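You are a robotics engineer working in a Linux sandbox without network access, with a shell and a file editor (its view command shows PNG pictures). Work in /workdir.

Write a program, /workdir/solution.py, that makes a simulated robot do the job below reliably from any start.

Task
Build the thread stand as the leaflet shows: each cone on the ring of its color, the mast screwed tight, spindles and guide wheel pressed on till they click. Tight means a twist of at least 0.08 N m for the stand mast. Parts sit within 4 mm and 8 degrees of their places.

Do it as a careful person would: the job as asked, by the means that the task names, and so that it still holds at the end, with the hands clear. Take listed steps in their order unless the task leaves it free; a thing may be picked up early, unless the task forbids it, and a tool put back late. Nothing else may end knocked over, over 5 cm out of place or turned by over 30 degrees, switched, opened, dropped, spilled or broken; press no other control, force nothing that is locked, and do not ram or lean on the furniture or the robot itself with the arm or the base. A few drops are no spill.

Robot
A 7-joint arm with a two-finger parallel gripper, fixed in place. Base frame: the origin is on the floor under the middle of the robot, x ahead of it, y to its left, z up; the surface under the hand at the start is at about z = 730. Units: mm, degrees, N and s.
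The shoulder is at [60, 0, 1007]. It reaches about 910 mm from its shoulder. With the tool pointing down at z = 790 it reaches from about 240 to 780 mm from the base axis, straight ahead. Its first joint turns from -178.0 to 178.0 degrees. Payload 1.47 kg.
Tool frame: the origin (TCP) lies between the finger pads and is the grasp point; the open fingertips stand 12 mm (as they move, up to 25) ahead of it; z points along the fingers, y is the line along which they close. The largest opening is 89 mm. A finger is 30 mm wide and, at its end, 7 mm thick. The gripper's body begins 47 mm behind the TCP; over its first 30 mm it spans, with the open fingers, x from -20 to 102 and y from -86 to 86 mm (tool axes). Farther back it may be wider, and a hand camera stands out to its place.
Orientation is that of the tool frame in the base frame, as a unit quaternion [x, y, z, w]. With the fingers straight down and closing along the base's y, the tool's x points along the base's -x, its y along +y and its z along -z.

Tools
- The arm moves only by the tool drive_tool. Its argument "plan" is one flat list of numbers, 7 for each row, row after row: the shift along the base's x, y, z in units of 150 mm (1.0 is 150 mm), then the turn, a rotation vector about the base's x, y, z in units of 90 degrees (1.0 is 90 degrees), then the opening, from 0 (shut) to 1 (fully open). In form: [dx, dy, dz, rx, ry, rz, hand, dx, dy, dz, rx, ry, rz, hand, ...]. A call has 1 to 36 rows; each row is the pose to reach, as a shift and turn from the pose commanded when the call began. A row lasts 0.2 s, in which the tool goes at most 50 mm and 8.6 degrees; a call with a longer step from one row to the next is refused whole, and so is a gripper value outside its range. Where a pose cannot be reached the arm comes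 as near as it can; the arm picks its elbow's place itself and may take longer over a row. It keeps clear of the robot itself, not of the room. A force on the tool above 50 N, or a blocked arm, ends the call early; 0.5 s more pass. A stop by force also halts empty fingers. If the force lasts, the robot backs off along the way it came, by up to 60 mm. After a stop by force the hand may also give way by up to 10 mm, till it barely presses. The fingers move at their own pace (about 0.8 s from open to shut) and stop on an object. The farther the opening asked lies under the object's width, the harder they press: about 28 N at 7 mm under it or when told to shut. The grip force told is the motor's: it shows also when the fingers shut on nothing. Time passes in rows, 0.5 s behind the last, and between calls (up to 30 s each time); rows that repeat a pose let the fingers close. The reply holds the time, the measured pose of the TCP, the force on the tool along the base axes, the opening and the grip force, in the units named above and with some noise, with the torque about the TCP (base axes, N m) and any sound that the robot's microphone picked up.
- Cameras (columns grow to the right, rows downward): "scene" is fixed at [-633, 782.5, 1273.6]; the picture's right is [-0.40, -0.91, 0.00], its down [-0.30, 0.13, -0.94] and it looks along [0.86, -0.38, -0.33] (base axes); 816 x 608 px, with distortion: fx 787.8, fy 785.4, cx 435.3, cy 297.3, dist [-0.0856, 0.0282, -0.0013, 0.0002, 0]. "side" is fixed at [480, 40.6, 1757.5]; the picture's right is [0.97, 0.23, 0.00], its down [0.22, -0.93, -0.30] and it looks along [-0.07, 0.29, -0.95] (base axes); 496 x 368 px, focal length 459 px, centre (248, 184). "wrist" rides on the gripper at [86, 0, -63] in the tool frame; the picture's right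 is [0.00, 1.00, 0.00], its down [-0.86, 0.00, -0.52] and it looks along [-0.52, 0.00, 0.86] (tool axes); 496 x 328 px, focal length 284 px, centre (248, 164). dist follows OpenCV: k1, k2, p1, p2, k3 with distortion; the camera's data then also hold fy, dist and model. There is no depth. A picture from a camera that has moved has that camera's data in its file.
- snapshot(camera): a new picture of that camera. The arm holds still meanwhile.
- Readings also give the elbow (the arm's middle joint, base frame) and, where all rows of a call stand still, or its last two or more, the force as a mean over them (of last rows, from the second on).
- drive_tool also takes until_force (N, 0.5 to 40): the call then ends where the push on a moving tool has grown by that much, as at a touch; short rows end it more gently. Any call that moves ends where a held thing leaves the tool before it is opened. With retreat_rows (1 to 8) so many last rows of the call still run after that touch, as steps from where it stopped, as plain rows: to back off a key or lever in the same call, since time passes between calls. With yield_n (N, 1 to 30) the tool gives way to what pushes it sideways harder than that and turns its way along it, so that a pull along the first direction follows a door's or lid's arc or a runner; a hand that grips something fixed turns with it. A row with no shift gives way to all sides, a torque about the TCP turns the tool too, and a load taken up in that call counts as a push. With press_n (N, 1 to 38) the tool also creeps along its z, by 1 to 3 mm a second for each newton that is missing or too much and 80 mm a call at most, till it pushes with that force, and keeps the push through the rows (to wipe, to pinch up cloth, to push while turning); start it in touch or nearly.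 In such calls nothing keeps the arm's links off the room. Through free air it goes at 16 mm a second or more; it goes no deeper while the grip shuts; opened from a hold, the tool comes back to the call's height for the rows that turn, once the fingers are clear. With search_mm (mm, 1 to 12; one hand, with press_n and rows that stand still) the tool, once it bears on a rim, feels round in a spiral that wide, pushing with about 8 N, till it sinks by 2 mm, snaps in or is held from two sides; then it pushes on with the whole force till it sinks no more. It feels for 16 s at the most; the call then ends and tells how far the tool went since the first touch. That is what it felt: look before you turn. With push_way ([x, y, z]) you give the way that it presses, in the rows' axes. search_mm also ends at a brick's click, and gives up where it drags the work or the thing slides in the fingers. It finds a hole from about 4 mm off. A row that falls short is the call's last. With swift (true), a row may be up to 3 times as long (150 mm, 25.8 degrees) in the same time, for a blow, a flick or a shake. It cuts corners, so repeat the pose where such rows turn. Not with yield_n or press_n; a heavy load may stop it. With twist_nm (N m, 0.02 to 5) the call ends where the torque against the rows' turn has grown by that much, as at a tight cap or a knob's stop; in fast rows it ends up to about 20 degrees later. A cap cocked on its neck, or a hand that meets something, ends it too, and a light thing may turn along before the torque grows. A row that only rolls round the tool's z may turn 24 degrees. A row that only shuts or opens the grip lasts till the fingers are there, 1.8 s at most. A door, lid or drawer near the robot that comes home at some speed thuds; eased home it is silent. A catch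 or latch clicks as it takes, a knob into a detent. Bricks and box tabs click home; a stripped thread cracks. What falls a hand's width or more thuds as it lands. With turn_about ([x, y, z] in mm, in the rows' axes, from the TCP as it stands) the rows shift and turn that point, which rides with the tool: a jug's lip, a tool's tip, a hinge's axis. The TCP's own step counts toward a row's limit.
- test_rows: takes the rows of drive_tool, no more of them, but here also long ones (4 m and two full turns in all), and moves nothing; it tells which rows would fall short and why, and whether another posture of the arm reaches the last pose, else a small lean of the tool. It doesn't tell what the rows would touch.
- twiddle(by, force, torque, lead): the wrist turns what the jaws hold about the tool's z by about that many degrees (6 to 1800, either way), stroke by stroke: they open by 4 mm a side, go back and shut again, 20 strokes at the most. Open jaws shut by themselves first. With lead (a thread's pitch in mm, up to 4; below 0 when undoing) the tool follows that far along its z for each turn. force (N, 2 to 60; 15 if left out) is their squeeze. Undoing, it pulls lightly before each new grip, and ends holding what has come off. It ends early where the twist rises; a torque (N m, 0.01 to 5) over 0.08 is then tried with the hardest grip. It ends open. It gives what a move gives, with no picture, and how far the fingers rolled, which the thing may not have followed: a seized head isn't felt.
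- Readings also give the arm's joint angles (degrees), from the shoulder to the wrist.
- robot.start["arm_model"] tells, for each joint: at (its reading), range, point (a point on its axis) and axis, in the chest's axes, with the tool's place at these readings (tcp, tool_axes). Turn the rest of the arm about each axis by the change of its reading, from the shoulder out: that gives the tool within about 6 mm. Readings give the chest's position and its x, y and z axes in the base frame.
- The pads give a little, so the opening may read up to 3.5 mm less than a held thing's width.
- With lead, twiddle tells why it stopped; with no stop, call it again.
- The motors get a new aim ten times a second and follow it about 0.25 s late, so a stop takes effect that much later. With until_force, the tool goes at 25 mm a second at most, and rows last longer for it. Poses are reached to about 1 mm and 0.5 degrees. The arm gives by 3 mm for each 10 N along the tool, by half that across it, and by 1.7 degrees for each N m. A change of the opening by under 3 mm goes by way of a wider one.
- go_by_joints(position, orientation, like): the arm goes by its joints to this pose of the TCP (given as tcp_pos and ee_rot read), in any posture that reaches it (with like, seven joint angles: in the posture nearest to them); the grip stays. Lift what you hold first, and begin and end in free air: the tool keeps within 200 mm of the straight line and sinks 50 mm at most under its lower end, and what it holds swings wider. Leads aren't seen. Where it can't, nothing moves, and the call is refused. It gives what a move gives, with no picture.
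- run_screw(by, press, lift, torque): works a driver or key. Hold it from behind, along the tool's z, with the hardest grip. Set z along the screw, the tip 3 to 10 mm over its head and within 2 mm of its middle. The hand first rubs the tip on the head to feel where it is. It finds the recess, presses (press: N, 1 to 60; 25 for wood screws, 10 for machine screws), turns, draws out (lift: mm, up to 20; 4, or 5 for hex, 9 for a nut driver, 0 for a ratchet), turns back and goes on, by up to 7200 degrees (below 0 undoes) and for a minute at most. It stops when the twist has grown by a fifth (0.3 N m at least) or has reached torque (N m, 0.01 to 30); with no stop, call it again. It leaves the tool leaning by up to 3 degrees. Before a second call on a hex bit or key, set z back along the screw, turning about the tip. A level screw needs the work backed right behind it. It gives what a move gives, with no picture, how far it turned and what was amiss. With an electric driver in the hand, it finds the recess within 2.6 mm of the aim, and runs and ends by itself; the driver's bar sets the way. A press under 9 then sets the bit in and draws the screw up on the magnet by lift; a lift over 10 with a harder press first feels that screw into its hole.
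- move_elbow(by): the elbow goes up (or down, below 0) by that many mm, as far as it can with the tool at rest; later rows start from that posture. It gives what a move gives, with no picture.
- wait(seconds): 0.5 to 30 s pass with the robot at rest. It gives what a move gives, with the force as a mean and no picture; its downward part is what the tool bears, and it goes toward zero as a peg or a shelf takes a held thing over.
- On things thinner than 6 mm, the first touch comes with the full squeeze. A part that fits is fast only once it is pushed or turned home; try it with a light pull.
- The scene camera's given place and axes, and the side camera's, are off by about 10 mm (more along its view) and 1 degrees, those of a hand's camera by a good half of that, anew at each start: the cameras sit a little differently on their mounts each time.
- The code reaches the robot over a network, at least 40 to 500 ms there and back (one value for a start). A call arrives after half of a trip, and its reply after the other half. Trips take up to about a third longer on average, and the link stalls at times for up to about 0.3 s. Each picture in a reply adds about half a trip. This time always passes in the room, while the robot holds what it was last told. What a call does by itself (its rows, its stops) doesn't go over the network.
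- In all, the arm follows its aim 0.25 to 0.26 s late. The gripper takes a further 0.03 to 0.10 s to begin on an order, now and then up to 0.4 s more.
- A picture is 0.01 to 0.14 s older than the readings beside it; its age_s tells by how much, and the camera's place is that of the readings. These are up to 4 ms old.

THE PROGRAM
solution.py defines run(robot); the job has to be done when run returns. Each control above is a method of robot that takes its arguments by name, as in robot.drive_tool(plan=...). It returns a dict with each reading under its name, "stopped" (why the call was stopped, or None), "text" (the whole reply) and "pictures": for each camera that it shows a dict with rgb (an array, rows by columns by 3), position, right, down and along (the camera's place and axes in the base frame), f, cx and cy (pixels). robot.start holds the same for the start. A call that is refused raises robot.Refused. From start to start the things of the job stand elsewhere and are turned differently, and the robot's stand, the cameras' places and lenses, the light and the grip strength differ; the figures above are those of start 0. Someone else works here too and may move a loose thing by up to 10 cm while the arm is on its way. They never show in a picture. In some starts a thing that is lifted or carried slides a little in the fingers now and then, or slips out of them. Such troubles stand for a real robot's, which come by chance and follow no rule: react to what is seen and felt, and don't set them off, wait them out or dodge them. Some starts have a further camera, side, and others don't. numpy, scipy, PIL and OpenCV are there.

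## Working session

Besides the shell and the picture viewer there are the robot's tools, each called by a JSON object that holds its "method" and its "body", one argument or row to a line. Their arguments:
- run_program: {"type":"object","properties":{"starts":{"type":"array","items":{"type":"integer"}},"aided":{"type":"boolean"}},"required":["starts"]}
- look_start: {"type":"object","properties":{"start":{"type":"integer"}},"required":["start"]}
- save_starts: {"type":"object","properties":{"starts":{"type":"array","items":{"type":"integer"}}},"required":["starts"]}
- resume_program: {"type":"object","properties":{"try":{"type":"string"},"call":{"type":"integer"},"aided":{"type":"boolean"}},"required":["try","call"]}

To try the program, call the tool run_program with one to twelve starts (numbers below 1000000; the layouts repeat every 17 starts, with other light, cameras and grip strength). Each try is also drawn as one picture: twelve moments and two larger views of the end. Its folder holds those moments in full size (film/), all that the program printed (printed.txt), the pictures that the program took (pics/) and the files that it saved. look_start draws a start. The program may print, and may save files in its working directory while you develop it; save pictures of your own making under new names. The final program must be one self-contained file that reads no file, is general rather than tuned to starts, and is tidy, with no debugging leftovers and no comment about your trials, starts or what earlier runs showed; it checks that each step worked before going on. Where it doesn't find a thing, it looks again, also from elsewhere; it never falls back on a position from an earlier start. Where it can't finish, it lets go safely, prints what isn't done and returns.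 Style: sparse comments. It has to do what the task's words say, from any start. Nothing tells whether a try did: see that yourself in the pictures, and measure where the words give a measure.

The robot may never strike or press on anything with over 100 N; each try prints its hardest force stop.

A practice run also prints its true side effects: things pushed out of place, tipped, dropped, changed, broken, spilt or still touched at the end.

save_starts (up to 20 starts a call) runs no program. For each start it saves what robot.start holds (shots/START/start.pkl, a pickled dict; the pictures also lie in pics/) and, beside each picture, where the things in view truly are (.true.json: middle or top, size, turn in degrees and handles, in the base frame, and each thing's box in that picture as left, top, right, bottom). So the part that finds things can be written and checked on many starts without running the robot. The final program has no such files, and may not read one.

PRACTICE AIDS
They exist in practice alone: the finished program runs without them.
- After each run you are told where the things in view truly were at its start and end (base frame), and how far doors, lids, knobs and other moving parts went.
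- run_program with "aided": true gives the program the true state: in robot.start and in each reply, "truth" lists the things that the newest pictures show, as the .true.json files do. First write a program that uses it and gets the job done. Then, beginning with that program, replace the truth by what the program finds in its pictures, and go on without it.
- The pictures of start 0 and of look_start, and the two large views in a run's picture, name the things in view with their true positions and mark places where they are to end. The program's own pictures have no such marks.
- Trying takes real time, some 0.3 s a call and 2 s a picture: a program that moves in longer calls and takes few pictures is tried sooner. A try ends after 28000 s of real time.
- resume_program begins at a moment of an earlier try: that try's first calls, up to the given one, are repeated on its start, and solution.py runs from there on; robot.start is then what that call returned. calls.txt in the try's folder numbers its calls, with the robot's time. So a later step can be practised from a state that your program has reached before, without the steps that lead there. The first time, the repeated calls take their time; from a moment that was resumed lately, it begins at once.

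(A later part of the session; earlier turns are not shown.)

```bash
cd /workdir && cat src/b_arm.py
```

```text
class Chain:
    """The arm's joints, from the model that the robot gives of itself."""

    FREE = [0, 1, 3, 4, 5]

    def __init__(self, start):
        model = start["arm_model"]
        chest = Pose(start["chest position"], np.transpose(start["chest axes"]))
        self.rest, self.limits = np.array(model["at"]), np.array(model["range"])
        self.points, self.axes = chest.at(model["point"]), unit(np.array(model["axis"]) @ chest.R.T)
        self.tool = chest @ Pose(model["tcp"], np.transpose(model["tool_axes"]))
        self.shoulder = self.points[0]

    def forward(self, joints):
        """The tool's poses, and each joint's axis and point, for rows of joint angles."""
        link, axes, points = Pose(), [], []
        for axis, point, change in zip(self.axes, self.points, (joints - self.rest).T):
            R = turn(change[:, None] * axis)
            link = link @ Pose(point - R @ point, R)
            axes.append(link.R @ axis)
            points.append(link.at(point))
        return link @ self.tool, np.stack(axes, axis=1), np.stack(points, axis=1)

    def solve(self, goals):
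        """Joint angles with the elbow upright, the joints' places, and which goals are well in reach."""
        joints = np.tile([0.0, 0, 0, 75, 0, 75, 0], (len(goals), 1))
        joints[:, 0] = bearing(goals.p - 250 * goals.axis - self.shoulder)
        for _ in range(16):
            tool, axes, points = self.forward(joints)
            error = np.c_[goals.p - tool.p, 250 * (goals.axis - tool.axis)]
            axes, levers = axes[:, self.FREE], tool.p[:, None] - points[:, self.FREE]
            J = np.concatenate([np.cross(axes, levers), 250 * np.cross(axes, tool.axis[:, None])], axis=2)
            step = np.degrees(np.linalg.solve(J @ J.transpose(0, 2, 1) + 60 * np.eye(5), J @ error[..., None]))
            joints[:, self.FREE] += step[..., 0] / np.maximum(1, np.abs(step).max(axis=1) / 25)
        tool, _, points = self.forward(joints)
        joints[:, 6] = bearing(np.einsum("ni,nij->nj", goals.R[..., 0], tool.R))
        reached = np.linalg.norm(error, axis=1) < 1
        reached &= ((joints > self.limits[:, 0] + 12) & (joints < self.limits[:, 1] - 12)).all(axis=1)
        reached &= (joints[:, 3] > 38) & (np.abs(joints[:, 4]) < 110) & (joints[:, 5] > -50)
        return joints, points, reached


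FULL_OPENING = 89.1
CAMERA_PLACE = np.array([86.0, 0, -63])


def fingertip(gap):
    """How far the fingertips stand ahead of the TCP; the fingers swing forward as they shut."""
    return np.sqrt(55 ** 2 - (gap / 2 - 9.03) ** 2) - 29.6


def hand_boxes(gap):
    """The hand as boxes in the tool's frame: low corner, high corner, spacing of points on them."""
    tip, y = fingertip(gap), gap / 2
    finger = [((-15, y, tip - 14), (15, y + 7, tip), 5), ((-15, y, tip - 42), (15, y + 14, tip - 14), 7),
              ((-12, y, tip - 60), (12, y + 24, tip - 40), 9), ((-10, 20, -95), (10, y + 42, tip - 52), 12)]
    other = [((a[0], -b[1], a[2]), (b[0], -a[1], b[2]), spacing) for a, b, spacing in finger]
    body = [((-23, -52, -80), (23, 52, -47), 10), ((-38, -52, -152), (38, 52, -80), 16),
            ((-60, -20, -123), (-20, 20, -78), 14), ((72, -17, -100), (112, 17, -60), 12),
            ((30, -6, -128), (80, 6, -85), 14), ((-50, -50, -300), (50, 50, -152), 25)]
    return finger + other + body


@functools.lru_cache(maxsize=None)
def hand_balls(gap):
    """Balls on the hand's surface; the sparser they stand, the larger they are."""
    balls = []
    for low, high, spacing in hand_boxes(gap):
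        lines = [np.linspace(a, b, int(np.ceil((b - a) / spacing)) + 1) for a, b in zip(low, high)]
        points = np.array(list(itertools.product(*lines)))
        points = points[((points == low) | (points == high)).any(axis=1)]
        balls.append(np.c_[points, np.full(len(points), (spacing - 5) * 0.6)])
    return np.vstack(balls)


def straight(start, end, step=45.0):
    count = int(max(norm(end.p - start.p) / step, norm(turn_between(start.R, end.R)) / 7.8)) + 1
    return [start.toward(end, (i + 1) / count) for i in range(count)]


class Arm:
    """Sends rows to the robot, and keeps track of the commanded pose that rows count from."""

    def __init__(self, robot):
        self.robot, self.chain = robot, Chain(robot.start)
        self.read(robot.start)
        self.opening = self.gap
        self.resume()

    def read(self, reply):
        self.tool = Pose(reply["tcp_pos"], Rotation.from_quat(reply["ee_rot"]).as_matrix())
        self.joints = np.array(reply["joint angles"])
        self.gap, self.force = reply["finger_gap"], np.array(reply["contact_force"])
        self.stopped, self.text = reply["stopped"], reply["text"]

    def resume(self):
        self.aim, self.doubt = self.tool, 20.0

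    def plan(self, poses):
        """Rows for as many of the poses as fit in one call, and how many those are."""
        rows, last, count = [], np.zeros(6), 0
        for pose in poses:
            row = np.r_[(pose.p - self.aim.p) / 150, turn_between(self.aim.R, pose.R) / 90]
            pieces = int(max(norm((row - last)[:3]) * 150 / 49, norm((row - last)[3:]) * 90 / 8.4)) + 1
            if len(rows) + pieces > 36:
                break
            rows += list(np.linspace(last, row, pieces + 1)[1:])
            last, count = row, count + 1
        hand = np.clip(self.opening / FULL_OPENING, 0, 1)
        return np.c_[rows, np.full(len(rows), hand)].ravel().tolist(), count

    def can_follow(self, poses):
        return "would fall short" not in self.robot.test_rows(plan=self.plan(poses)[0])

    def follow(self, poses, **options):
        """Goes through the poses; False if something ended that early."""
        while poses:
            plan, count = self.plan(poses)
            self.read(self.robot.drive_tool(plan=plan, **options))
            if self.stopped or "out of reach" in self.text:
                self.resume()
                return False
            self.doubt += 0.02 + norm(poses[count - 1].p - self.aim.p) / 400
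            self.aim, poses = poses[count - 1], poses[count:]
        self.aim = self.aim.toward(self.tool, self.doubt / (self.doubt + 1))
        self.doubt /= self.doubt + 1
        return True

    def move(self, goal, step=45.0, settle=1, **options):
        return self.follow(straight(self.aim, goal, step) + [goal] * settle, **options)

    def unwind(self, goal, joints):
        quaternion = Rotation.from_matrix(goal.R).as_quat()
        self.read(self.robot.go_by_joints(position=goal.p.tolist(), orientation=quaternion.tolist(),
                                          like=joints.tolist()))
        self.resume()

    def set_opening(self, opening):
        self.opening = opening
        self.read(self.robot.drive_tool(plan=self.plan([self.aim] * 2)[0]))
```

```bash
cd /workdir && cat src/c_pictures.py
```

```text
# Hue, its tolerance, and the saturations between which a pixel begins to count.
PAINTS = {"red": (8, 12, 0.38, 0.52), "gold": (41, 12, 0.44, 0.58), "green": (130, 32, 0.18, 0.32),
          "blue": (221, 25, 0.25, 0.42)}


def ramp(value, zero, one):
    return np.clip((value - zero) / (one - zero), 0, 1)


def blur(image, sigma):
    return cv2.GaussianBlur(image, (0, 0), sigma)


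def sample(image, pixels):
    """The image at a two-dimensional array of pixel places."""
    return cv2.remap(image, pixels.astype(np.float32), None, cv2.INTER_LINEAR, borderMode=cv2.BORDER_REPLICATE)


def camera_pose(picture):
    axes = np.transpose([picture["right"], picture["down"], picture["along"]])
    return Pose(picture["position"], Rotation.from_matrix(axes).as_matrix())


class View:
    """A picture and the camera's pose; for the hand camera also the hand, which hides some of it."""

    def __init__(self, picture, camera, white=1.0, hand=None, gap=0.0):
        self.camera, self.hand, self.gap = camera, hand, gap
        self.f, self.centre = picture["f"], np.array([picture["cx"], picture["cy"]]) - 0.5
        self.rgb = (picture["rgb"] / white).astype(np.float32)
        self.size = np.array(self.rgb.shape[1::-1])
        if "dist" in picture:
            lens = np.array([[self.f, 0, self.centre[0]], [0, picture.get("fy", self.f), self.centre[1]], [0, 0, 1]])
            ideal = np.array([[self.f, 0, self.centre[0]], [0, self.f, self.centre[1]], [0, 0, 1]])
            self.rgb = cv2.undistort(self.rgb, lens, np.array(picture["dist"], float), None, ideal)
        self._paints = {}

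    def project(self, points):
        local = self.camera.local(points)
        return local[..., :2] / np.maximum(local[..., 2:], 1) * self.f + self.centre

    def rays(self, pixels):
        return np.c_[(pixels - self.centre) / self.f, np.ones(len(pixels))] @ self.camera.R.T

    def normals(self, points, tangents):
        along = unit(self.project(points + 0.1 * tangents) - self.project(points))
        return np.c_[-along[:, 1], along[:, 0]]

    def free(self):
        """1 where the picture shows something other than the hand."""
        mask = np.zeros(self.size[::-1], np.float32)
        mask[3:-3, 3:-3] = 1
        for low, high, _ in hand_boxes(self.gap)[:8] if self.hand is not None else []:
            corners = np.array(list(itertools.product(*zip(np.subtract(low, 1), np.add(high, 1)))))
            corners[:, 2] = np.maximum(corners[:, 2], -65)
            cv2.fillConvexPoly(mask, cv2.convexHull(self.project(self.hand.at(corners)).astype(np.int32)), 0)
        return mask

    def shows(self, points):
        return sample(self.free, self.project(points)[None])[0] > 0.9

    def paint(self, colour):
        """How well each pixel has that colour, from 0 to 1."""
        if colour not in self._paints:
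            hue, saturation, value = cv2.split(cv2.cvtColor(blur(self.rgb, 0.7), cv2.COLOR_RGB2HSV))
            if colour == "vivid":
                match = np.max([self.paint(each) for each in COLOURS], axis=0)
            elif colour == "dark":
                match = ramp(value / np.percentile(value, 80), 0.72, 0.56) * ramp(saturation, 0.36, 0.24)
            else:
                middle, spread, low, high = PAINTS[colour]
                match = ramp(abs(wrap(hue - middle)), 1.5 * spread, spread) * ramp(saturation, low, high)
                match *= ramp(value, 20, 40)
            self._paints[colour] = match.astype(np.float32)
        return self._paints[colour]

    def grain(self):
        """The way that edges run at each pixel, as a doubled angle, and how clearly."""
        smooth = blur(self.rgb, 0.8)
        dx, dy = (cv2.Sobel(smooth, -1, *order, scale=1 / 8) for order in ((1, 0), (0, 1)))
        xx, yy, xy = ((a * b).mean(axis=2) for a, b in ((dx, dx), (dy, dy), (dx, dy)))
        return blur(np.dstack([xx - yy, 2 * xy]) / (xx + yy + 9)[..., None], 0.7)

    def agreement(self, colour, outline, shifts):
        """For each shift of an outline: how well the picture bears it out, and how much of it shows."""
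        points, tangents, sides = outline
        normals = self.normals(points, tangents)
        pixels = self.project(points + shifts[:, None])
        weights = sample(self.free, pixels)
        doubled = np.c_[normals[:, 0] ** 2 - normals[:, 1] ** 2, 2 * normals.prod(axis=1)]
        score = (sample(self.grain, pixels) * doubled).sum(axis=2)
        if colour:
            inward = 2 * normals * sides[:, None]
            contrast = sample(self.paint(colour), pixels + inward) - sample(self.paint(colour), pixels - inward)
            score = np.where(abs(sides) == 1, 0.4 * score + 0.6 * contrast, score)
        return (score * weights).sum(axis=1) / len(points), weights.mean(axis=1)

    def edges(self, colour, outline, span):
        """Looks across an outline for edges. Gives the outline's points, normals, edge pixels and weights."""
        points, tangents, sides = outline
        pixels, normals = self.project(points), self.normals(points, tangents)
        offsets = np.arange(-span - 3, span + 3.1, 0.5)
        line = pixels[:, None] + normals[:, None] * offsets[:, None]
        beside = normals[:, None, ::-1] * [1, -1]
        profile = sum(sample(self.rgb, line + k * beside) for k in (-1, 0, 1)) / 3
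        slope = np.linalg.norm(gaussian_filter1d(profile, 1.3, axis=1, order=1), axis=2) * 2
        wires = sides == WIRE_SIDE
        if wires.any():
            width = Wheel.WIRE * self.f / norm(points.mean(axis=0) - self.camera.p)
            slope[wires] = gaussian_filter1d(slope[wires], 2 * width + 1, axis=1)
        merit = np.sqrt(slope) * np.exp(-0.5 * (offsets / span) ** 2) * (abs(offsets) <= span)
        if colour:
            paint = sample(self.paint(colour), line)
            rise = (np.roll(paint, -4, axis=1) - np.roll(paint, 4, axis=1)) * sides[:, None]
            merit *= np.where(abs(sides[:, None]) == 1, np.clip(rise, 0.25, 0.7), 1)
        merit *= (slope >= np.roll(slope, 1, axis=1)) & (slope >= np.roll(slope, -1, axis=1))
        best, rows = np.clip(merit.argmax(axis=1), 1, len(offsets) - 2), np.arange(len(points))
        before, peak, after = (slope[rows, best + k] for k in (-1, 0, 1))
        found = pixels + normals * (offsets[best] + 0.25 * (after - before) / (2 * peak - before - after + 1e-6))[:, None]
        weights = ramp(peak, 3, 14) * (merit.max(axis=1) > 0) * (sample(self.free, found[None])[0] > 0.9)
        keep = (weights > 0) & self.shows(points)
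        return points[keep], normals[keep], found[keep], weights[keep]


def visible_outline(shape, pose, view, others=()):
    """The part of a shape's outline that the other things don't hide."""
    points, tangents, sides = shape.outline(pose, view.camera.p)
    lengths = np.linalg.norm(view.camera.p - points, axis=1)
    rays = (view.camera.p - points) / lengths[:, None]
    seen = np.ones(len(points), bool)
    for other in others:
        along = ((other.middle - points) * rays).sum(axis=1)
        near = np.linalg.norm(points + along[:, None] * rays - other.middle, axis=1) < other.shape.size + 2
        if near.any():
            steps = along[near, None] + np.arange(-other.shape.size, other.shape.size, 3)
            probes = other.pose.local(points[near, None] + rays[near, None] * steps[..., None])
            seen[near] &= ~((other.shape.distance(probes) < 1) & (steps > 5)).any(axis=1)
    return points[seen], tangents[seen], sides[seen]


def scan(shape, pose, shifts, views, others=()):
    """How well the views bear out the shape at each shift from the pose, from about 0 to 1."""
    total, weight = np.zeros(len(shifts)), np.zeros(len(shifts))
    for view in views:
        outline = visible_outline(shape, pose, view, others)
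        if len(outline[0]) > 8:
            stride = 1 if len(shifts) == 1 else len(outline[0]) // 50 + 1
            score, share = view.agreement(shape.colour, [part[::stride] for part in outline], shifts)
            total, weight = total + score, weight + share
    return total / (weight + 0.15)


def match(shape, pose, views, others=()):
    return float(scan(shape, pose, np.zeros((1, 3)), views, others)[0])


def fit(shape, pose, views, others=(), slack=(8, 8, 8, 15, 15, 15), axes=np.eye(3), spans=(5, 3, 2), about=None):
    """Moves a pose till the outline lies on the edges in the views.

    The slack tells how far the given pose may be off, along and round the given axes.
    """
    start, pivot = pose, shape.middle if about is None else pose.local(about)
    stiffness = np.kron(np.eye(2), axes.T) / np.array(slack, float)[:, None]
    for span in spans:
        found = [(view, *view.edges(shape.colour, outline, span)) for view in views
                 if len((outline := visible_outline(shape, pose, view, others))[0])]
        found = [(view, pose.local(points), *rest) for view, points, *rest in found]
        for tolerance in np.array([0.8, 0.5, 0.3, 0.25]) * span:
            centre = pose.at(pivot)
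            rows = [stiffness]
            misses = [stiffness @ np.r_[start.at(pivot) - centre, turn_between(pose.R, start.R)]]
            for view, local, normals, edges, weights in found:
                points = pose.at(local)
                pixels, depth = view.project(points), view.camera.local(points)[:, 2:]
                miss = ((edges - pixels) * normals).sum(axis=1)
                pull = np.c_[view.f * normals, -((pixels - view.centre) * normals).sum(axis=1)] / depth
                pull = pull @ view.camera.R.T
                trust = np.sqrt(weights) / (1 + (miss / tolerance / 1.5) ** 2) / 1.5
                rows.append(np.c_[pull, np.radians(np.cross(points - centre, pull))] * trust[:, None])
                misses.append(miss * trust)
            step = np.linalg.lstsq(np.vstack(rows), np.concatenate(misses), rcond=None)[0]
            pose = pose.turned(step[3:], centre).shifted(step[:3])
    return pose


def find_rings(view, height, centre, reach):
    """The best place for the base's three rings at that height, and how well they show."""
    cell = 3.0
    line = np.arange(-reach, reach + 1, cell)
    x, y = np.meshgrid(centre[0] + line, centre[1] + line)
    pixels = view.project(np.dstack([x, y, np.full_like(x, height)]))
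    r = np.hypot(*np.mgrid[-15:16, -15:16]) * cell
    ring, white = (r > RING_RADII[0]) & (r < RING_RADII[1]), (r < RING_RADII[0] - 5) | ((r > 40) & (r < 45))
    kernel = (ring / ring.sum() - white / white.sum()).astype(np.float32)
    free = sample(view.free, pixels)
    rings = {colour: cv2.dilate(cv2.filter2D(sample(view.paint(colour), pixels) * free, -1, kernel), None)
             for colour in COLOURS}
    best = -1.0, None
    for yaw in range(0, 360, 4):
        R = turn(Z * yaw)
        scores = [np.roll(rings[colour], -np.round(R @ STATIONS[colour] / cell).astype(int)[1::-1], axis=(0, 1))
                  for colour in COLOURS]
        score = 0.7 * np.mean(scores, axis=0) + 0.3 * np.min(scores, axis=0)
        at = np.unravel_index(blur(score, 1).argmax(), score.shape)
        if score[at] > best[0]:
            best = float(score[at]), Pose([x[at], y[at], height], R)
    return best


def calibrate(views, mount, base):
    """Fits the camera's pose on the hand, and the base's pose, to the rings in several views."""
    def model(x):
        return mount @ Pose(x[:3], turn(x[3:6])), base.turned(Z * x[9], base.p).shifted(x[6:9])

    def misses(x):
        camera, pose = model(x)
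        for view in views:
            view.camera = view.hand @ camera
        return np.concatenate([((view.project(pose.at(local)) - edges) * normals).sum(axis=1) * weights
                               for view, local, normals, edges, weights in found] + [x[:3] / 10, x[3:6]])

    x = np.zeros(10)
    for span in (12, 6, 3, 2):
        pose = model(x)[1]
        found = [(view, *view.edges(BASE.colour, BASE.outline(pose, view.camera.p), span)) for view in views]
        found = [(view, pose.local(points), *rest) for view, points, *rest in found]
        x = least_squares(misses, x, loss="cauchy", f_scale=span / 4, x_scale="jac").x
    return *model(x), float(np.median(abs(misses(x))))
```

```bash
cd /workdir && cat src/d_bench.py && cat tmp/survey_x.py && cat tmp/head.py tmp/data.py tmp/truth.py tmp/t_det.py
```

```text
class Thing:
    def __init__(self, shape, pose, score=1.0):
        self.shape, self.pose, self.score = shape, pose, score
        self.seated = self.lost = False

    @property
    def middle(self):
        return self.pose.at(self.shape.middle)

    @property
    def balls(self):
        return np.c_[self.pose.at(self.shape.balls[:, :3]), self.shape.balls[:, 3]]

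    def overlaps(self, other):
        return (norm(self.middle - other.middle) < self.shape.size + other.shape.size
                and min(a.shape.distance(a.pose.local(b.balls[:, :3])).min()
                        for a, b in ((self, other), (other, self))) < -3)


def grid(reach, step):
    line = np.arange(-reach, reach + 0.1, step)
    return np.array([[x, y, 0] for y in line for x in line])


def best_views(point, views, count):
    showing = [view for view in views if view.shows(point + grid(12, 12)).mean() > 0.5]
    return sorted(showing, key=lambda view: norm(view.camera.p - point))[:count]


class Bench:
    """What is known of the workplace: where the board, base, leaflet and parts are."""

    def __init__(self, base):
        self.base, self.things, self.rack = base, [], None
        self.board = base @ Pose([-20, 0, -BASE_HEIGHT], turn(Z * -90))
        self.leaflet = self.board @ Pose([0, 165, -6], turn(X * LEAFLET_SLOPE))

    def locate_fixtures(self, views):
        self.board = self._locate(BOARD, self.board, views, grid(120, 5), (0, -3, 3))
        shifts = np.array([[x, y, 0] for x in range(-120, 121, 5) for y in range(-30, 91, 3)])
        self.leaflet = self._locate(LEAFLET, self.leaflet, views, shifts, range(-10, 11, 2))

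    def _locate(self, drawing, guess, views, shifts, yaws):
        shifts, found = shifts @ self.board.R.T, []
        for yaw in yaws:
            pose = guess.turned(Z * yaw, guess.p)
            scores = scan(drawing, pose, shifts, views)
            found.append((scores.max(), pose.shifted(shifts[scores.argmax()])))
        return fit(drawing, max(found, key=lambda pair: pair[0])[1], views, slack=(9, 9, 0.01, 0.01, 0.01, 3))

    def floor(self, points, margin=0.0):
        """The height of the table, board, rack or base under each point."""
        top = self.board.p[2]
        on_board = (np.abs(self.board.local(points)[..., :2]) < BOARD_HALF + margin).all(axis=-1)
        height = np.where(on_board, top, top - BOARD_HEIGHT)
        if self.rack is not None:
            inside = np.abs(self.rack.local(points)[..., :2]) < np.array([62, 11.5]) + 2 * margin
            height = np.where(inside.all(axis=-1), top + RACK_HEIGHT, height)
        radius = np.linalg.norm((points - self.base.p)[..., :2], axis=-1)
        return np.where(radius < BASE_RADIUS + 2 * margin, self.base.p[2], height)

    def standing_height(self, shape, points):
        """The height of an upright part's foot; a spindle only stands with its pin in the rack or the base."""
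        if shape is SPINDLE:
            return np.maximum(self.floor(points), self.board.p[2] + RACK_HEIGHT) - SPINDLE_PIN
        return self.floor(points)

    def on_table(self, points):
        place, card = self.board.local(points), self.leaflet.local(points)
        behind_leaflet = (np.abs(card[..., 0]) < LEAFLET_HALF) & (card[..., 2] < 0)
        return (np.abs(place[..., :2] - [0, 60]) < [560, 330]).all(axis=-1) & ~behind_leaflet

    def others(self, *but):
        return [thing for thing in self.things if not thing.lost and thing not in but]

    def hints(self, shape, views, centre, reach, axis):
        """Places for the middle of the shape that are worth a closer look, the likeliest first."""
        step, tile = 3, 24
        count = int(np.ceil(2 * reach / step / tile))
        line = (np.arange(count * tile) - count * tile / 2) * step
        places = np.dstack([*np.meshgrid(line, line), np.zeros((len(line), len(line)))]) + centre
        places[..., 2] = self.standing_height(shape, places) if axis[2] > 0.5 else self.floor(places)
        places[..., 2] += shape.height / 2 if axis[2] > 0.5 else shape.radius
        if shape.colour:
            pixels = [view.project(places) for view in views]
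            free = [sample(view.free, at) for view, at in zip(views, pixels)]
            total = sum(sample(view.paint(shape.colour), at) * shown for view, at, shown in zip(views, pixels, free))
            scores = blur(total / (sum(free) + 0.3), shape.radius / step / 2)
        else:
            scores = np.zeros(places.shape[:2], np.float32)
            for i, j in itertools.product(range(0, len(line), tile), repeat=2):
                block = places[i:i + tile, j:j + tile].reshape(-1, 3)
                middle, R = block.mean(axis=0), frame(axis)
                if self.on_table(block).any():
                    near = sorted(views, key=lambda view: norm(view.camera.p - middle))[:5]
                    scores[i:i + tile, j:j + tile] = scan(shape, Pose(middle - R @ shape.middle, R), block - middle,
                                                          near).reshape(tile, tile)
        scores *= self.on_table(places)
        peaks = (scores == cv2.dilate(scores, np.ones((9, 9)))) & (scores > 0.15)
        return sorted(zip(scores[peaks], places[peaks]), key=lambda pair: -pair[0])

    def examine(self, shape, place, views, others):
        """The shape in the posture near that place that the views bear out best."""
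        views = best_views(place, views, 4)
        others = [other for other in others if norm(other.middle - place) < 200]
        shifts = grid(max(9, min(shape.size * 0.4, 21)) // 3 * 3, 3)
        axes = [Z] + [turn(heading(yaw) * lean) @ Z for lean in shape.leans
                      for yaw in range(0, 360, 360 if lean == 180 else 45 if lean < 45 else 10 if shape.size > 60 else 20)]
        spins = range(0, 60, 10) if shape is WHEEL else [0]
        floors = np.unique(self.floor(place + circle(0, min(shape.size, 25), 8)[0]))
        trials = []
        for axis, spin in itertools.product(axes, spins):
            R = frame(axis) @ turn(Z * spin)
            sag = ((shape.balls[:, :3] - shape.middle) @ R[2] - shape.balls[:, 3]).min()
            for floor in [self.standing_height(shape, place)] if shape is SPINDLE and axis is Z else floors:
                pose = Pose(np.r_[place[:2], floor - sag] - R @ shape.middle, R)
                scores = scan(shape, pose, shifts, views, others)
                trials.append((scores.max() + 0.08 * (axis is Z), pose.shifted(shifts[scores.argmax()])))
        trials.sort(key=lambda pair: -pair[0])
        found = [self.refine(Thing(shape, pose), views, others) for _, pose in trials[:3]]
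        return max(found, key=lambda thing: thing.score + 0.02 * (thing.pose.tilt < 1))

    def refine(self, thing, views, others, slack=(8, 8, 4, 15, 15, 15)):
        """Fits the thing to the views, and stands it squarely on the floor where it nearly does."""
        shape = thing.shape
        pose = fit(shape, thing.pose, views, others, slack)
        floor = self.standing_height(shape, pose.p)
        for way in (Z, -Z):
            if angle(pose.axis, way) < 9:
                R = frame(way, pose.R[:, 0])
                level = Pose(np.r_[pose.at(shape.middle)[:2], floor + shape.height / 2] - R @ shape.middle, R)
                level = fit(shape, level, views, others, (8, 8, 0.01, 0.01, 0.01, 15), spans=(3, 2))
                if match(shape, level, views, others) > match(shape, pose, views, others) - 0.03:
                    pose = level
        thing.pose, thing.score = pose, match(shape, pose, views, others)
        return thing

    def search(self, shape, wanted, views, centre, reach, axes=(Z,)):
        """Up to so many things of that shape that aren't known yet, the clearest first."""
        known, found = self.others(), []
        hints = [hint for axis in axes for hint in self.hints(shape, views, centre, reach, axis)]
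        hints = [place for _, place in sorted(hints, key=lambda pair: -pair[0])
                 if all(other.shape.distance(other.pose.local(place)) > 2 for other in known)]
        for place in hints[:2 * wanted + 4]:
            if all(thing.shape.distance(thing.pose.local(place)) > 2 or thing.score < 0.5 for thing in found):
                found.append(self.examine(shape, place, views, known))
        kept = []
        for thing in sorted(found, key=lambda thing: -thing.score):
            if not any(thing.overlaps(other) for other in known + kept):
                kept.append(thing)
        return kept

import pickle,time
DOWN=np.diag([-1.,1,-1])
MOUNT=Pose(CAMERA_PLACE,np.array([[0,-.8565,-.5163],[1,0,0],[0,-.5163,.8565]]))
def route(arm,q1):
    q=np.linspace(arm.joints,q1,200);P=arm.chain.forward(q)[0]
    d=np.maximum(np.linalg.norm(np.diff(P.p,axis=0),axis=1)/44,np.degrees(Rotation.from_matrix(P.R[1:]@P.R[:-1].transpose(0,2,1)).magnitude())/7.6)
    s=np.r_[0,np.cumsum(d)];n=int(s[-1])+1
    k=np.interp(np.linspace(0,s[-1],n+1)[1:],s,np.linspace(0,1,200))
    P=arm.chain.forward(arm.joints+k[:,None]*(q1-arm.joints))[0]
    return [P[i] for i in range(n)]
def look(arm,W,target,dist,shots,yaw=None,zmin=985):
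    out=unit((target-arm.chain.shoulder)*[1,1,0]);C=[]
    for tilt in (0,10,20,30,40):
        for a in (range(-150,151,30) if yaw is None else [yaw]):
            R=turn(np.cross(out,Z)*tilt)@turn(Z*(bearing(out)+180+a))@DOWN
            ray=R@MOUNT.R@unit(np.array([0,-.2,1]))
            p=target-ray*dist-R@MOUNT.p
            if p[2]<zmin: p=p+ray*(zmin-p[2])/ray[2]
            C.append((Pose(p,R),angle(ray,-Z)))
    P=Pose.batch([c[0] for c in C]);q,pts,ok=arm.chain.solve(P)
    L=W.local(P.at(hand_balls(0)[:,:3]));ok&=~((L[...,1]>270)&(L[...,2]<300)).any(1)&(L[...,1].max(1)<380)
    cost=np.array([c[1] for c in C])+np.abs(q-arm.joints).max(1)*.15+1e4*~ok+np.maximum(0,15-abs(q[:,5]))
    i=cost.argmin()
    if not ok[i]: print('no view',target);return
    rows=route(arm,q[i]);can=arm.can_follow(rows+[P[i]])
    if not can or abs(arm.joints[2])>20: print('unwind',can,arm.joints);arm.unwind(P[i],q[i]);arm.move(P[i])
    else: arm.follow(rows+[P[i]])
    if arm.stopped or np.abs(arm.joints-q[i]).max()>28: print('DEV',arm.stopped,arm.joints,q[i].round())
    r=arm.robot.snapshot(camera='wrist');c=r['pictures']['wrist']
    shots.append(dict(pic=c,tcp=arm.tool.p,R=arm.tool.R,gap=arm.gap,joints=arm.joints,q=q[i],truth=r.get('truth'),target=target,err=arm.tool.p-P[i].p))
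def run(robot):
    t0=time.time()
    arm=Arm(robot);T=[t for t in robot.start['truth'] if t['name']=='stand mast'][0]
    R=turn(Z*T['yaw']);W=Pose(np.r_[T['centre'][:2],741]-R@[150,70,0],R);shots=[]
    arm.opening=0
    for yaw in (0,110,-110): look(arm,W,W.at([0,0,20]),310,shots,yaw)
    for u,v in [(-270,-150),(-270,130),(-90,130),(-90,-150),(100,-150),(100,130),(290,110),(290,-150)]:
        look(arm,W,W.at([u,v,0]),360,shots)
    pickle.dump(dict(shots=shots,W=(W.p,W.R)),open('dump.pkl','wb'))
    print('real',t0%10000,time.time()%10000)
import sys,os,glob
def source(parts=None):
    return ''.join(open(f).read() for f in sorted(glob.glob('/workdir/src/*.py')) if parts is None or os.path.basename(f)[0] in parts)
def load(parts=None):
    import types
    src=source(parts);fn='/workdir/tmp/_built.py';open(fn,'w').write(src)
    m=types.ModuleType('sol');m.__file__=fn;sys.modules['sol']=m;exec(compile(src,fn,'exec'),m.__dict__);return m
import sys;sys.path.insert(0,'/workdir/tmp')
import pickle,glob,numpy as np,cv2
from truth import truth
np.set_printoptions(precision=1,suppress=True,linewidth=200)
def runs():
    out={}
    for f in sorted(glob.glob('/workdir/runs/009_*/dump.pkl')+glob.glob('/workdir/runs/010_*/dump.pkl')+glob.glob('/workdir/runs/011_*/dump.pkl')):
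        out[int(f.split('start')[1].split('/')[0])]=f
    return dict(sorted(out.items()))
def start(s): return pickle.load(open(f'/workdir/shots/{s%17}/start.pkl','rb'))
def views(S,s,white=True):
    d=pickle.load(open(runs()[s],'rb'));mp,mR,bp,bR,nom=pickle.load(open('/workdir/tmp/cal.pkl','rb'))[s];m=S.Pose(mp,mR);base=S.Pose(bp,bR)
    def mk(w):
        V=[]
        for sh in d['shots']:
            hand=S.Pose(sh['tcp'],S.camera_pose(sh['pic']).R@nom.T);V.append(S.View(sh['pic'],hand@m,w,hand,sh['gap']))
        return V
    V=mk(1.)
    if white:
        pts=base.at(S.circle(0,70,3,60)[0]);w=np.median(np.vstack([S.sample(v.rgb,v.project(pts)[None])[0] for v in V[:3]]),0);V=mk(w/w.mean())
    return V,base,S.Pose(*d['W'])
import json,pickle,numpy as np
def truth(s):
    out={}
    for cam in ('scene','side','wrist'):
        try: d=json.load(open(f'/workdir/shots/{s}/pics/000_{cam}.true.json'))
        except FileNotFoundError: continue
        for t in d['things']:
            out[(t['name'],tuple(t['centre']))]=t
    return sorted(out.values(),key=lambda t:t['name'])
if __name__=='__main__':
  for s in range(17):
    d=pickle.load(open(f'/workdir/shots/{s}/start.pkl','rb'))
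    T=truth(s)
    print('---',s,d['tcp_pos'],d['ee_rot'],d['joint angles'],d['chest position'],len(T))
    for t in T:
        if t['tilt']>2 or t['name'] not in('felt pad','cone holder','cone retainer','cone spindle','blue thread cone','green thread cone','gold thread cone'):
            print('  ',t['name'],t['centre'],t['size'],t['yaw'],t['tilt'],t.get('foot_top_z'),{k:v for k,v in t.items() if k not in('name','centre','size','yaw','tilt','foot_top_z','box')},'r=%d'%np.hypot(*t['centre'][:2]))
    print('   rmin,rmax',[ (t['name'],int(np.hypot(*t['centre'][:2]))) for t in (min(T,key=lambda t:np.hypot(*t['centre'][:2])),max(T,key=lambda t:np.hypot(*t['centre'][:2])))])
import sys;sys.path.insert(0,'/workdir/tmp')
from data import *
import head,time
S=head.load('abcd')
NAME={'spindle':'cone spindle','felt pad':'felt pad','cone holder':'cone holder','retainer':'cone retainer','mast':'stand mast','guide wheel':None,**{c+' cone':c+' thread cone' for c in S.COLOURS}}
for s in map(int,sys.argv[1:]):
    V,b,W=views(S,s);t=time.time();b.p[2]=761;B=S.Bench(b);B.locate_fixtures(V);T=truth(s)
    print('---',s,W.local(B.board.p),W.local(B.leaflet.p),'%.2f %.1fs'%(S.match(S.LEAFLET,B.leaflet,V),time.time()-t))
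    for sh,n in [(c,1) for c in S.CONES.values()]+[(S.HOLDER,3),(S.PAD,3),(S.MAST,1),(S.SPINDLE,3),(S.WHEEL,1),(S.RETAINER,3)]:
        t=time.time();F=B.search(sh,n,V,B.board.p,520);B.things+=F[:n];o=[]
        for f in F[:n]:
            c=[x for x in T if x['name']==NAME[sh.name]]
            if c:
                x=min(c,key=lambda x:S.norm(f.middle-x['centre']));e=S.norm(f.middle-x['centre']);dt=f.pose.tilt-x['tilt']
                o.append('%.2f'%f.score+(' e%.1f'%e if e>1.2 else '')+(' t%d/%d'%(f.pose.tilt,x['tilt']) if x['tilt'] or abs(dt)>1 else '')+(' BAD' if e>3 or abs(dt)>6 else ''))
            else: o.append('%.2f %s t%d'%(f.score,W.local(f.pose.p),f.pose.tilt))
        print('%s:'%sh.name[:6],', '.join(o),'| %s'%('%.2f'%F[n].score if len(F)>n else '-'),'MISSING' if len(F)<n else '','%.0fs;'%(time.time()-t),end=' ')
    print()
```

```bash
cd /workdir && python3 tmp/truth.py 2>&1 | cut -c1-210 | head -150; ls runs runs/008*; cat tmp/xlib.py | head -80
```

```text
--- 0 [290.2, 304.1, 1043.2] [0.0, 1.0, 0.0, 0.0] [52.2, -19.0, 0.6, 123.5, 0.2, 75.4, -127.3] [0.0, 0.0, 1006.9] 16
   stand mast [668.0, 315.0, 836.0] [25.0, 25.0, 191.0] -45.0 0 [741.0, 932.0] {} r=738
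   rmin,rmax [('felt pad', 423), ('cone retainer', 843)]
--- 1 [418.7, 4.4, 1088.2] [0.0, 1.0, 0.0, 0.0] [76.9, -46.1, -49.1, 117.1, -33.2, 96.0, -145.7] [0.0, 0.1, 1007.0] 16
   felt pad [338.0, 207.0, 742.0] [54.0, 54.0, 10.0] -69.0 15 [728.0, 756.0] {} r=396
   stand mast [595.0, -200.0, 836.0] [25.0, 25.0, 191.0] -90.0 0 [741.0, 932.0] {} r=627
   rmin,rmax [('cone holder', 318), ('green thread cone', 696)]
--- 2 [380.5, 92.7, 1074.3] [0.0, 1.0, 0.0, 0.0] [68.0, -38.1, -36.6, 124.8, -21.6, 87.6, -141.3] [-0.1, 0.2, 1007.0] 16
   cone retainer [494.0, 209.0, 744.0] [27.0, 27.0, 14.0] 27.0 38 [728.0, 760.0] {} r=536
   felt pad [386.0, 771.0, 742.0] [54.0, 54.0, 10.0] 110.0 16 [727.0, 757.0] {} r=862
   felt pad [248.0, 443.0, 742.0] [54.0, 54.0, 10.0] 158.0 15 [728.0, 756.0] {} r=507
   stand mast [668.0, 385.0, 836.0] [25.0, 25.0, 191.0] -45.0 0 [741.0, 932.0] {} r=771
   rmin,rmax [('cone holder', 499), ('felt pad', 862)]
--- 3 [82.0, 354.2, 1062.9] [0.0, 1.0, 0.0, 0.0] [86.1, -24.2, 0.3, 124.7, 0.1, 79.5, -93.7] [0.0, 0.1, 1006.9] 16
   blue thread cone [441.0, 743.0, 753.0] [56.0, 56.0, 85.0] -61.0 98 [711.0, 795.0] {} r=864
   felt pad [306.0, 319.0, 742.0] [54.0, 54.0, 10.0] 4.0 16 [727.0, 758.0] {} r=442
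   stand mast [633.0, 350.0, 836.0] [25.0, 25.0, 191.0] -45.0 0 [741.0, 932.0] {} r=723
   rmin,rmax [('felt pad', 442), ('blue thread cone', 864)]
--- 4 [390.9, -28.9, 1116.0] [0.0, 1.0, 0.0, 0.0] [68.6, -47.8, -43.4, 115.9, -31.2, 101.1, -150.4] [0.0, -0.1, 1007.2] 16
   cone holder [697.0, 307.0, 743.0] [30.0, 30.0, 40.0] -121.0 95 [725.0, 762.0] {} r=761
   stand mast [595.0, -100.0, 836.0] [25.0, 25.0, 191.0] -90.0 0 [741.0, 932.0] {} r=603
   rmin,rmax [('gold thread cone', 358), ('cone holder', 761)]
--- 5 [456.3, -245.9, 1115.7] [0.0, 1.0, 0.0, 0.0] [-32.1, -1.5, 0.3, 94.2, 0.0, 87.3, 148.2] [0.0, -0.0, 1006.9] 16
   blue thread cone [286.0, 127.0, 753.0] [56.0, 56.0, 85.0] 106.0 98 [711.0, 795.0] {} r=312
   cone holder [317.0, -42.0, 743.0] [30.0, 30.0, 40.0] -93.0 95 [721.0, 766.0] {} r=319
   cone retainer [318.0, -150.0, 737.0] [27.0, 27.0, 14.0] -159.0 180 [730.0, 744.0] {} r=351
   cone retainer [663.0, -196.0, 744.0] [27.0, 27.0, 14.0] -134.0 39 [727.0, 761.0] {} r=691
   felt pad [670.0, 359.0, 742.0] [54.0, 54.0, 10.0] 94.0 16 [729.0, 755.0] {} r=760
   felt pad [353.0, 374.0, 746.0] [54.0, 54.0, 10.0] 168.0 24 [728.0, 763.0] {} r=514
   felt pad [343.0, 217.0, 743.0] [54.0, 54.0, 10.0] 35.0 17 [727.0, 758.0] {} r=405
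   stand mast [595.0, -100.0, 836.0] [25.0, 25.0, 191.0] -90.0 0 [741.0, 932.0] {} r=603
   rmin,rmax [('blue thread cone', 312), ('felt pad', 760)]
--- 6 [-48.9, 439.2, 1119.3] [0.0, 1.0, 0.0, 0.0] [103.3, -4.2, 0.6, 96.6, 0.0, 87.6, -76.1] [0.1, 0.2, 1007.0] 16
   blue thread cone [-25.0, 488.0, 753.0] [56.0, 56.0, 85.0] -45.0 98 [711.0, 795.0] {} r=488
   gold thread cone [186.0, 344.0, 777.0] [56.0, 56.0, 85.0] -142.0 14 [728.0, 826.0] {} r=391
   stand mast [492.0, 421.0, 836.0] [25.0, 25.0, 191.0] -45.0 0 [741.0, 932.0] {} r=647
   rmin,rmax [('cone retainer', 383), ('cone holder', 836)]
--- 7 [398.4, -8.8, 1102.0] [0.0, 1.0, 0.0, 0.0] [-86.5, -56.6, 46.6, 116.3, 39.0, 105.7, 136.0] [-0.0, 0.2, 1007.1] 16
   felt pad [62.0, 482.0, 741.0] [54.0, 54.0, 10.0] 76.0 14 [728.0, 755.0] {} r=485
   green thread cone [190.0, 283.0, 753.0] [56.0, 56.0, 85.0] -38.0 98 [711.0, 796.0] {} r=340
   stand mast [562.0, 350.0, 836.0] [25.0, 25.0, 191.0] -45.0 0 [741.0, 932.0] {} r=662
   rmin,rmax [('green thread cone', 340), ('blue thread cone', 740)]
--- 8 [49.2, 393.2, 1118.3] [0.0, 1.0, 0.0, 0.0] [90.6, -15.7, 0.8, 108.3, 0.2, 87.4, -88.6] [0.1, 0.0, 1007.1] 16
   cone holder [278.0, 237.0, 743.0] [30.0, 30.0, 40.0] 143.0 95 [721.0, 766.0] {} r=365
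   cone retainer [520.0, 43.0, 744.0] [27.0, 27.0, 14.0] 55.0 44 [729.0, 760.0] {} r=521
   felt pad [185.0, 385.0, 746.0] [54.0, 54.0, 10.0] -70.0 24 [726.0, 765.0] {} r=427
   green thread cone [358.0, 760.0, 753.0] [56.0, 56.0, 85.0] 122.0 98 [709.0, 798.0] {} r=840
   stand mast [562.0, 350.0, 836.0] [25.0, 25.0, 191.0] -45.0 0 [741.0, 932.0] {} r=662
   rmin,rmax [('cone holder', 365), ('green thread cone', 840)]
--- 9 [-48.2, 454.5, 1020.5] [0.0, 1.0, 0.0, 0.0] [102.5, -2.1, 0.8, 110.5, 0.0, 71.6, -76.6] [-0.2, 0.0, 1006.8] 16
   cone retainer [525.0, 148.0, 744.0] [27.0, 27.0, 14.0] 74.0 41 [726.0, 762.0] {} r=545
   gold thread cone [222.0, 816.0, 777.0] [56.0, 56.0, 85.0] -88.0 15 [726.0, 828.0] {} r=845
   stand mast [492.0, 421.0, 836.0] [25.0, 25.0, 191.0] -45.0 0 [741.0, 932.0] {} r=647
   rmin,rmax [('cone holder', 378), ('gold thread cone', 845)]
--- 10 [94.2, 378.7, 1058.4] [0.0, 1.0, 0.0, 0.0] [84.8, -19.2, 0.0, 121.2, 0.0, 78.0, -95.2] [-0.1, -0.0, 1006.9] 16
   felt pad [230.0, 391.0, 742.0] [54.0, 54.0, 10.0] 169.0 15 [727.0, 757.0] {} r=453
   gold thread cone [408.0, 705.0, 777.0] [56.0, 56.0, 85.0] 58.0 13 [728.0, 826.0] {} r=814
   stand mast [633.0, 350.0, 836.0] [25.0, 25.0, 191.0] -45.0 0 [741.0, 932.0] {} r=723
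   rmin,rmax [('cone holder', 426), ('gold thread cone', 814)]
--- 11 [230.2, 275.8, 1059.5] [0.0, 1.0, 0.0, 0.0] [58.6, -30.3, -0.2, 129.8, -0.1, 80.5, -121.6] [-0.0, 0.1, 1007.0] 16
   cone holder [365.0, 235.0, 743.0] [30.0, 30.0, 40.0] -11.0 95 [725.0, 762.0] {} r=434
   cone retainer [472.0, 160.0, 744.0] [27.0, 27.0, 14.0] 121.0 39 [728.0, 760.0] {} r=498
   stand mast [668.0, 315.0, 836.0] [25.0, 25.0, 191.0] -45.0 0 [741.0, 932.0] {} r=738
   rmin,rmax [('felt pad', 426), ('green thread cone', 817)]
--- 12 [110.3, 423.7, 1026.3] [0.0, 1.0, 0.0, 0.0] [82.8, -10.0, 0.4, 117.9, 0.1, 72.1, -96.8] [-0.0, -0.0, 1007.0] 16
   cone holder [392.0, 663.0, 743.0] [30.0, 30.0, 40.0] -32.0 95 [722.0, 765.0] {} r=770
   cone retainer [464.0, 97.0, 744.0] [27.0, 27.0, 14.0] -26.0 38 [727.0, 760.0] {} r=474
   stand mast [598.0, 315.0, 836.0] [25.0, 25.0, 191.0] -45.0 0 [741.0, 932.0] {} r=675
   rmin,rmax [('gold thread cone', 370), ('felt pad', 828)]
--- 13 [400.2, 323.3, 1063.5] [0.0, 1.0, 0.0, 0.0] [43.5, -2.0, 0.1, 103.3, 0.0, 78.6, -136.5] [0.0, -0.1, 1006.9] 16
   blue thread cone [29.0, 435.0, 753.0] [56.0, 56.0, 85.0] -43.0 98 [709.0, 798.0] {} r=435
   stand mast [598.0, 315.0, 836.0] [25.0, 25.0, 191.0] -45.0 0 [741.0, 932.0] {} r=675
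   rmin,rmax [('cone retainer', 367), ('green thread cone', 692)]
--- 14 [220.5, 410.7, 1094.4] [0.0, 1.0, 0.0, 0.0] [67.8, -7.1, 0.8, 103.8, 0.1, 83.3, -111.4] [-0.0, -0.0, 1007.0] 16
   cone retainer [339.0, 224.0, 744.0] [27.0, 27.0, 14.0] 76.0 39 [727.0, 761.0] {} r=406
   cone retainer [522.0, 141.0, 743.0] [27.0, 27.0, 14.0] 78.0 33 [727.0, 759.0] {} r=540
   felt pad [146.0, 410.0, 743.0] [54.0, 54.0, 10.0] 124.0 17 [729.0, 757.0] {} r=435
   gold thread cone [229.0, 811.0, 777.0] [56.0, 56.0, 85.0] 28.0 14 [728.0, 827.0] {} r=842
   stand mast [492.0, 421.0, 836.0] [25.0, 25.0, 191.0] -45.0 0 [741.0, 932.0] {} r=647
   rmin,rmax [('cone holder', 377), ('gold thread cone', 842)]
--- 15 [480.7, 93.3, 1065.7] [0.0, 1.0, 0.0, 0.0] [93.3, -29.4, -64.1, 109.5, -26.3, 84.9, -145.0] [0.1, 0.2, 1007.2] 16
   blue thread cone [317.0, 796.0, 777.0] [56.0, 56.0, 85.0] 107.0 13 [727.0, 827.0] {} r=856
   cone retainer [679.0, 398.0, 744.0] [27.0, 27.0, 14.0] 176.0 43 [726.0, 762.0] {} r=787
   cone retainer [602.0, 152.0, 744.0] [27.0, 27.0, 14.0] 39.0 38 [729.0, 759.0] {} r=620
   felt pad [148.0, 485.0, 744.0] [54.0, 54.0, 10.0] 28.0 19 [728.0, 759.0] {} r=507
   stand mast [562.0, 421.0, 836.0] [25.0, 25.0, 191.0] -45.0 0 [741.0, 932.0] {} r=702
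   rmin,rmax [('cone holder', 422), ('blue thread cone', 856)]
--- 16 [298.4, -342.6, 1024.4] [0.0, 1.0, 0.0, 0.0] [-54.3, -11.7, -0.8, 119.9, -0.2, 71.8, 125.0] [0.1, -0.0, 1007.0] 16
   felt pad [343.0, 250.0, 743.0] [54.0, 54.0, 10.0] 138.0 17 [727.0, 758.0] {} r=424
   stand mast [595.0, -200.0, 836.0] [25.0, 25.0, 191.0] -90.0 0 [741.0, 932.0] {} r=627
   rmin,rmax [('cone holder', 324), ('gold thread cone', 736)]
runs:
002_start0
003_start1
004_start1
005_start1
006_start1
007_start1
008_start1
009_start3
009_start5
009_start8
010_start0
010_start1
010_start10
010_start11
010_start12
010_start13
010_start14
010_start2
010_start4
010_start6
010_start7
010_start9

runs/008_start1:
calls.txt
dump.pkl
film
film.png
pics
printed.txt
solution.py
import numpy as np, cv2, pickle, time
from scipy.spatial.transform import Rotation as Rot
np.set_printoptions(precision=2,suppress=True,linewidth=200)
def down(yaw,pitch=0):
    return Rot.from_euler('z',yaw,degrees=True)*Rot.from_euler('y',-pitch,degrees=True)*Rot.from_quat([0,1,0,0])
class X:
    def __init__(s,robot):
        s.b=robot;s.r=robot.start;s.h=1.0;s.log=[];s.shots=[]
    def pose(s): return np.array(s.r['tcp_pos'],float),Rot.from_quat(s.r['ee_rot'])
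    def rep(s,tag,r=None):
        if r is not None: s.r=r
        r=s.r
        extra=[l for l in r['text'].split('\n') if l.split(':')[0] not in('clock','tcp_pos','ee_rot','contact_force','torque','finger_gap','grasp_force','joint angles','elbow','mean force','stops so far','chest position','chest axes',"joints allow a turn about the tool's z of")]
        s.log.append({k:v for k,v in r.items() if k not in('truth','pictures')})
        print(tag,r['clock'],r['tcp_pos'],'F',r['contact_force'],'T',r['torque'],'gap',r['finger_gap'],r['grasp_force'],(r['stopped'] or '')[:90],[e for e in extra if not e.startswith('stopped')] or '')
    def go(s,p,R=None,h=None,v=40,hold=1,quiet=False,**kw):
        p0,R0=s.pose();R=R0 if R is None else R
        if h is not None: s.h=h
        d=np.array(p)-p0; rv=(R*R0.inv()).as_rotvec(degrees=True)
        n=int(max(np.linalg.norm(d)/v,np.linalg.norm(rv)/8))+1
        rows=[]
        for i in range(1,n+1): rows+=list(d*i/n/150)+list(rv*i/n/90)+[s.h]
        rows+=rows[-7:]*hold
        s.r=s.b.drive_tool(plan=[float(x) for x in rows],**kw)
        p1,R1=s.pose()
        if not quiet: s.rep('go err %s %s'%(p1-p,(R1*R.inv()).as_rotvec(degrees=True)))
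    def rel(s,d,**kw): s.go(s.pose()[0]+d,**kw)
    def exact(s,p,R,n=2):
        s.go(p,R,quiet=True)
        for i in range(n): s.go(p,R,quiet=i<n-1)
    def grip(s,mm):
        s.h=float(np.clip(mm/89.1,0,1));s.rep('grip',s.b.drive_tool(plan=[0,0,0,0,0,0,s.h]*2))
    def snap(s,cam='wrist'):
        r=s.b.snapshot(camera=cam);s.shots.append((cam,r['pictures'][cam],{k:v for k,v in s.r.items() if k not in('truth','pictures')},r.get('truth')));return r
    def look(s,target,dist,R):
        a=R.apply([-0.5163,0,0.8565])
        s.go(np.array(target)-a*dist-R.apply([86,0,-63]),R,quiet=True);s.snap()
    def save(s): pickle.dump((s.log,s.shots),open('dump.pkl','wb'))
class Y(X):
    def sync(s,p,R): s.cp=np.array(p,float);s.cR=R
    def go(s,p,R=None,h=None,v=40,hold=1,quiet=True,**kw):
        if not hasattr(s,'cp'): s.sync(*s.pose())
        p0,R0=s.cp,s.cR;R=R0 if R is None else R
        if h is not None: s.h=h
        d=np.array(p)-p0; rv=(R*R0.inv()).as_rotvec(degrees=True)
        n=int(max(np.linalg.norm(d)/v,np.linalg.norm(rv)/8))+1
        rows=[]
        for i in range(1,n+1): rows+=list(d*i/n/150)+list(rv*i/n/90)+[s.h]
        rows+=rows[-7:]*hold
        s.r=s.b.drive_tool(plan=[float(x) for x in rows],**kw)
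        s.sync(p,R)
        if s.r['stopped'] or kw or not quiet: s.rep('go')
        if s.r['stopped'] or kw: s.sync(*s.pose())
    def align(s,p,R,tol=.45):
        p=np.array(p,float);s.go(p,R);E=[]
        for i in range(12):
            e=s.pose()[0]-p;E.append(s.pose()[0]-s.cp)
            if np.linalg.norm(e[:2])<tol:break
            s.go(p-np.sum(E,0)/(len(E)+1)+[0,0,.05*(-1)**i],R,hold=0)
        print('align',i,e)
    def press(s,n,rows=10,**kw):
        s.rep('press %s %s'%(n,kw),s.b.drive_tool(plan=[0,0,0,0,0,0,s.h]*rows,press_n=n,**kw));s.sync(*s.pose())
    def tr(s,name,near):
        T=s.snap()['truth'];t=min((t for t in T if t['name']==name),key=lambda t:np.linalg.norm(np.array(t['centre'][:2])-near[:2]))
        print('   TRUTH',t['name'],t['centre'],t['tilt'],t['foot_top_z'])
```

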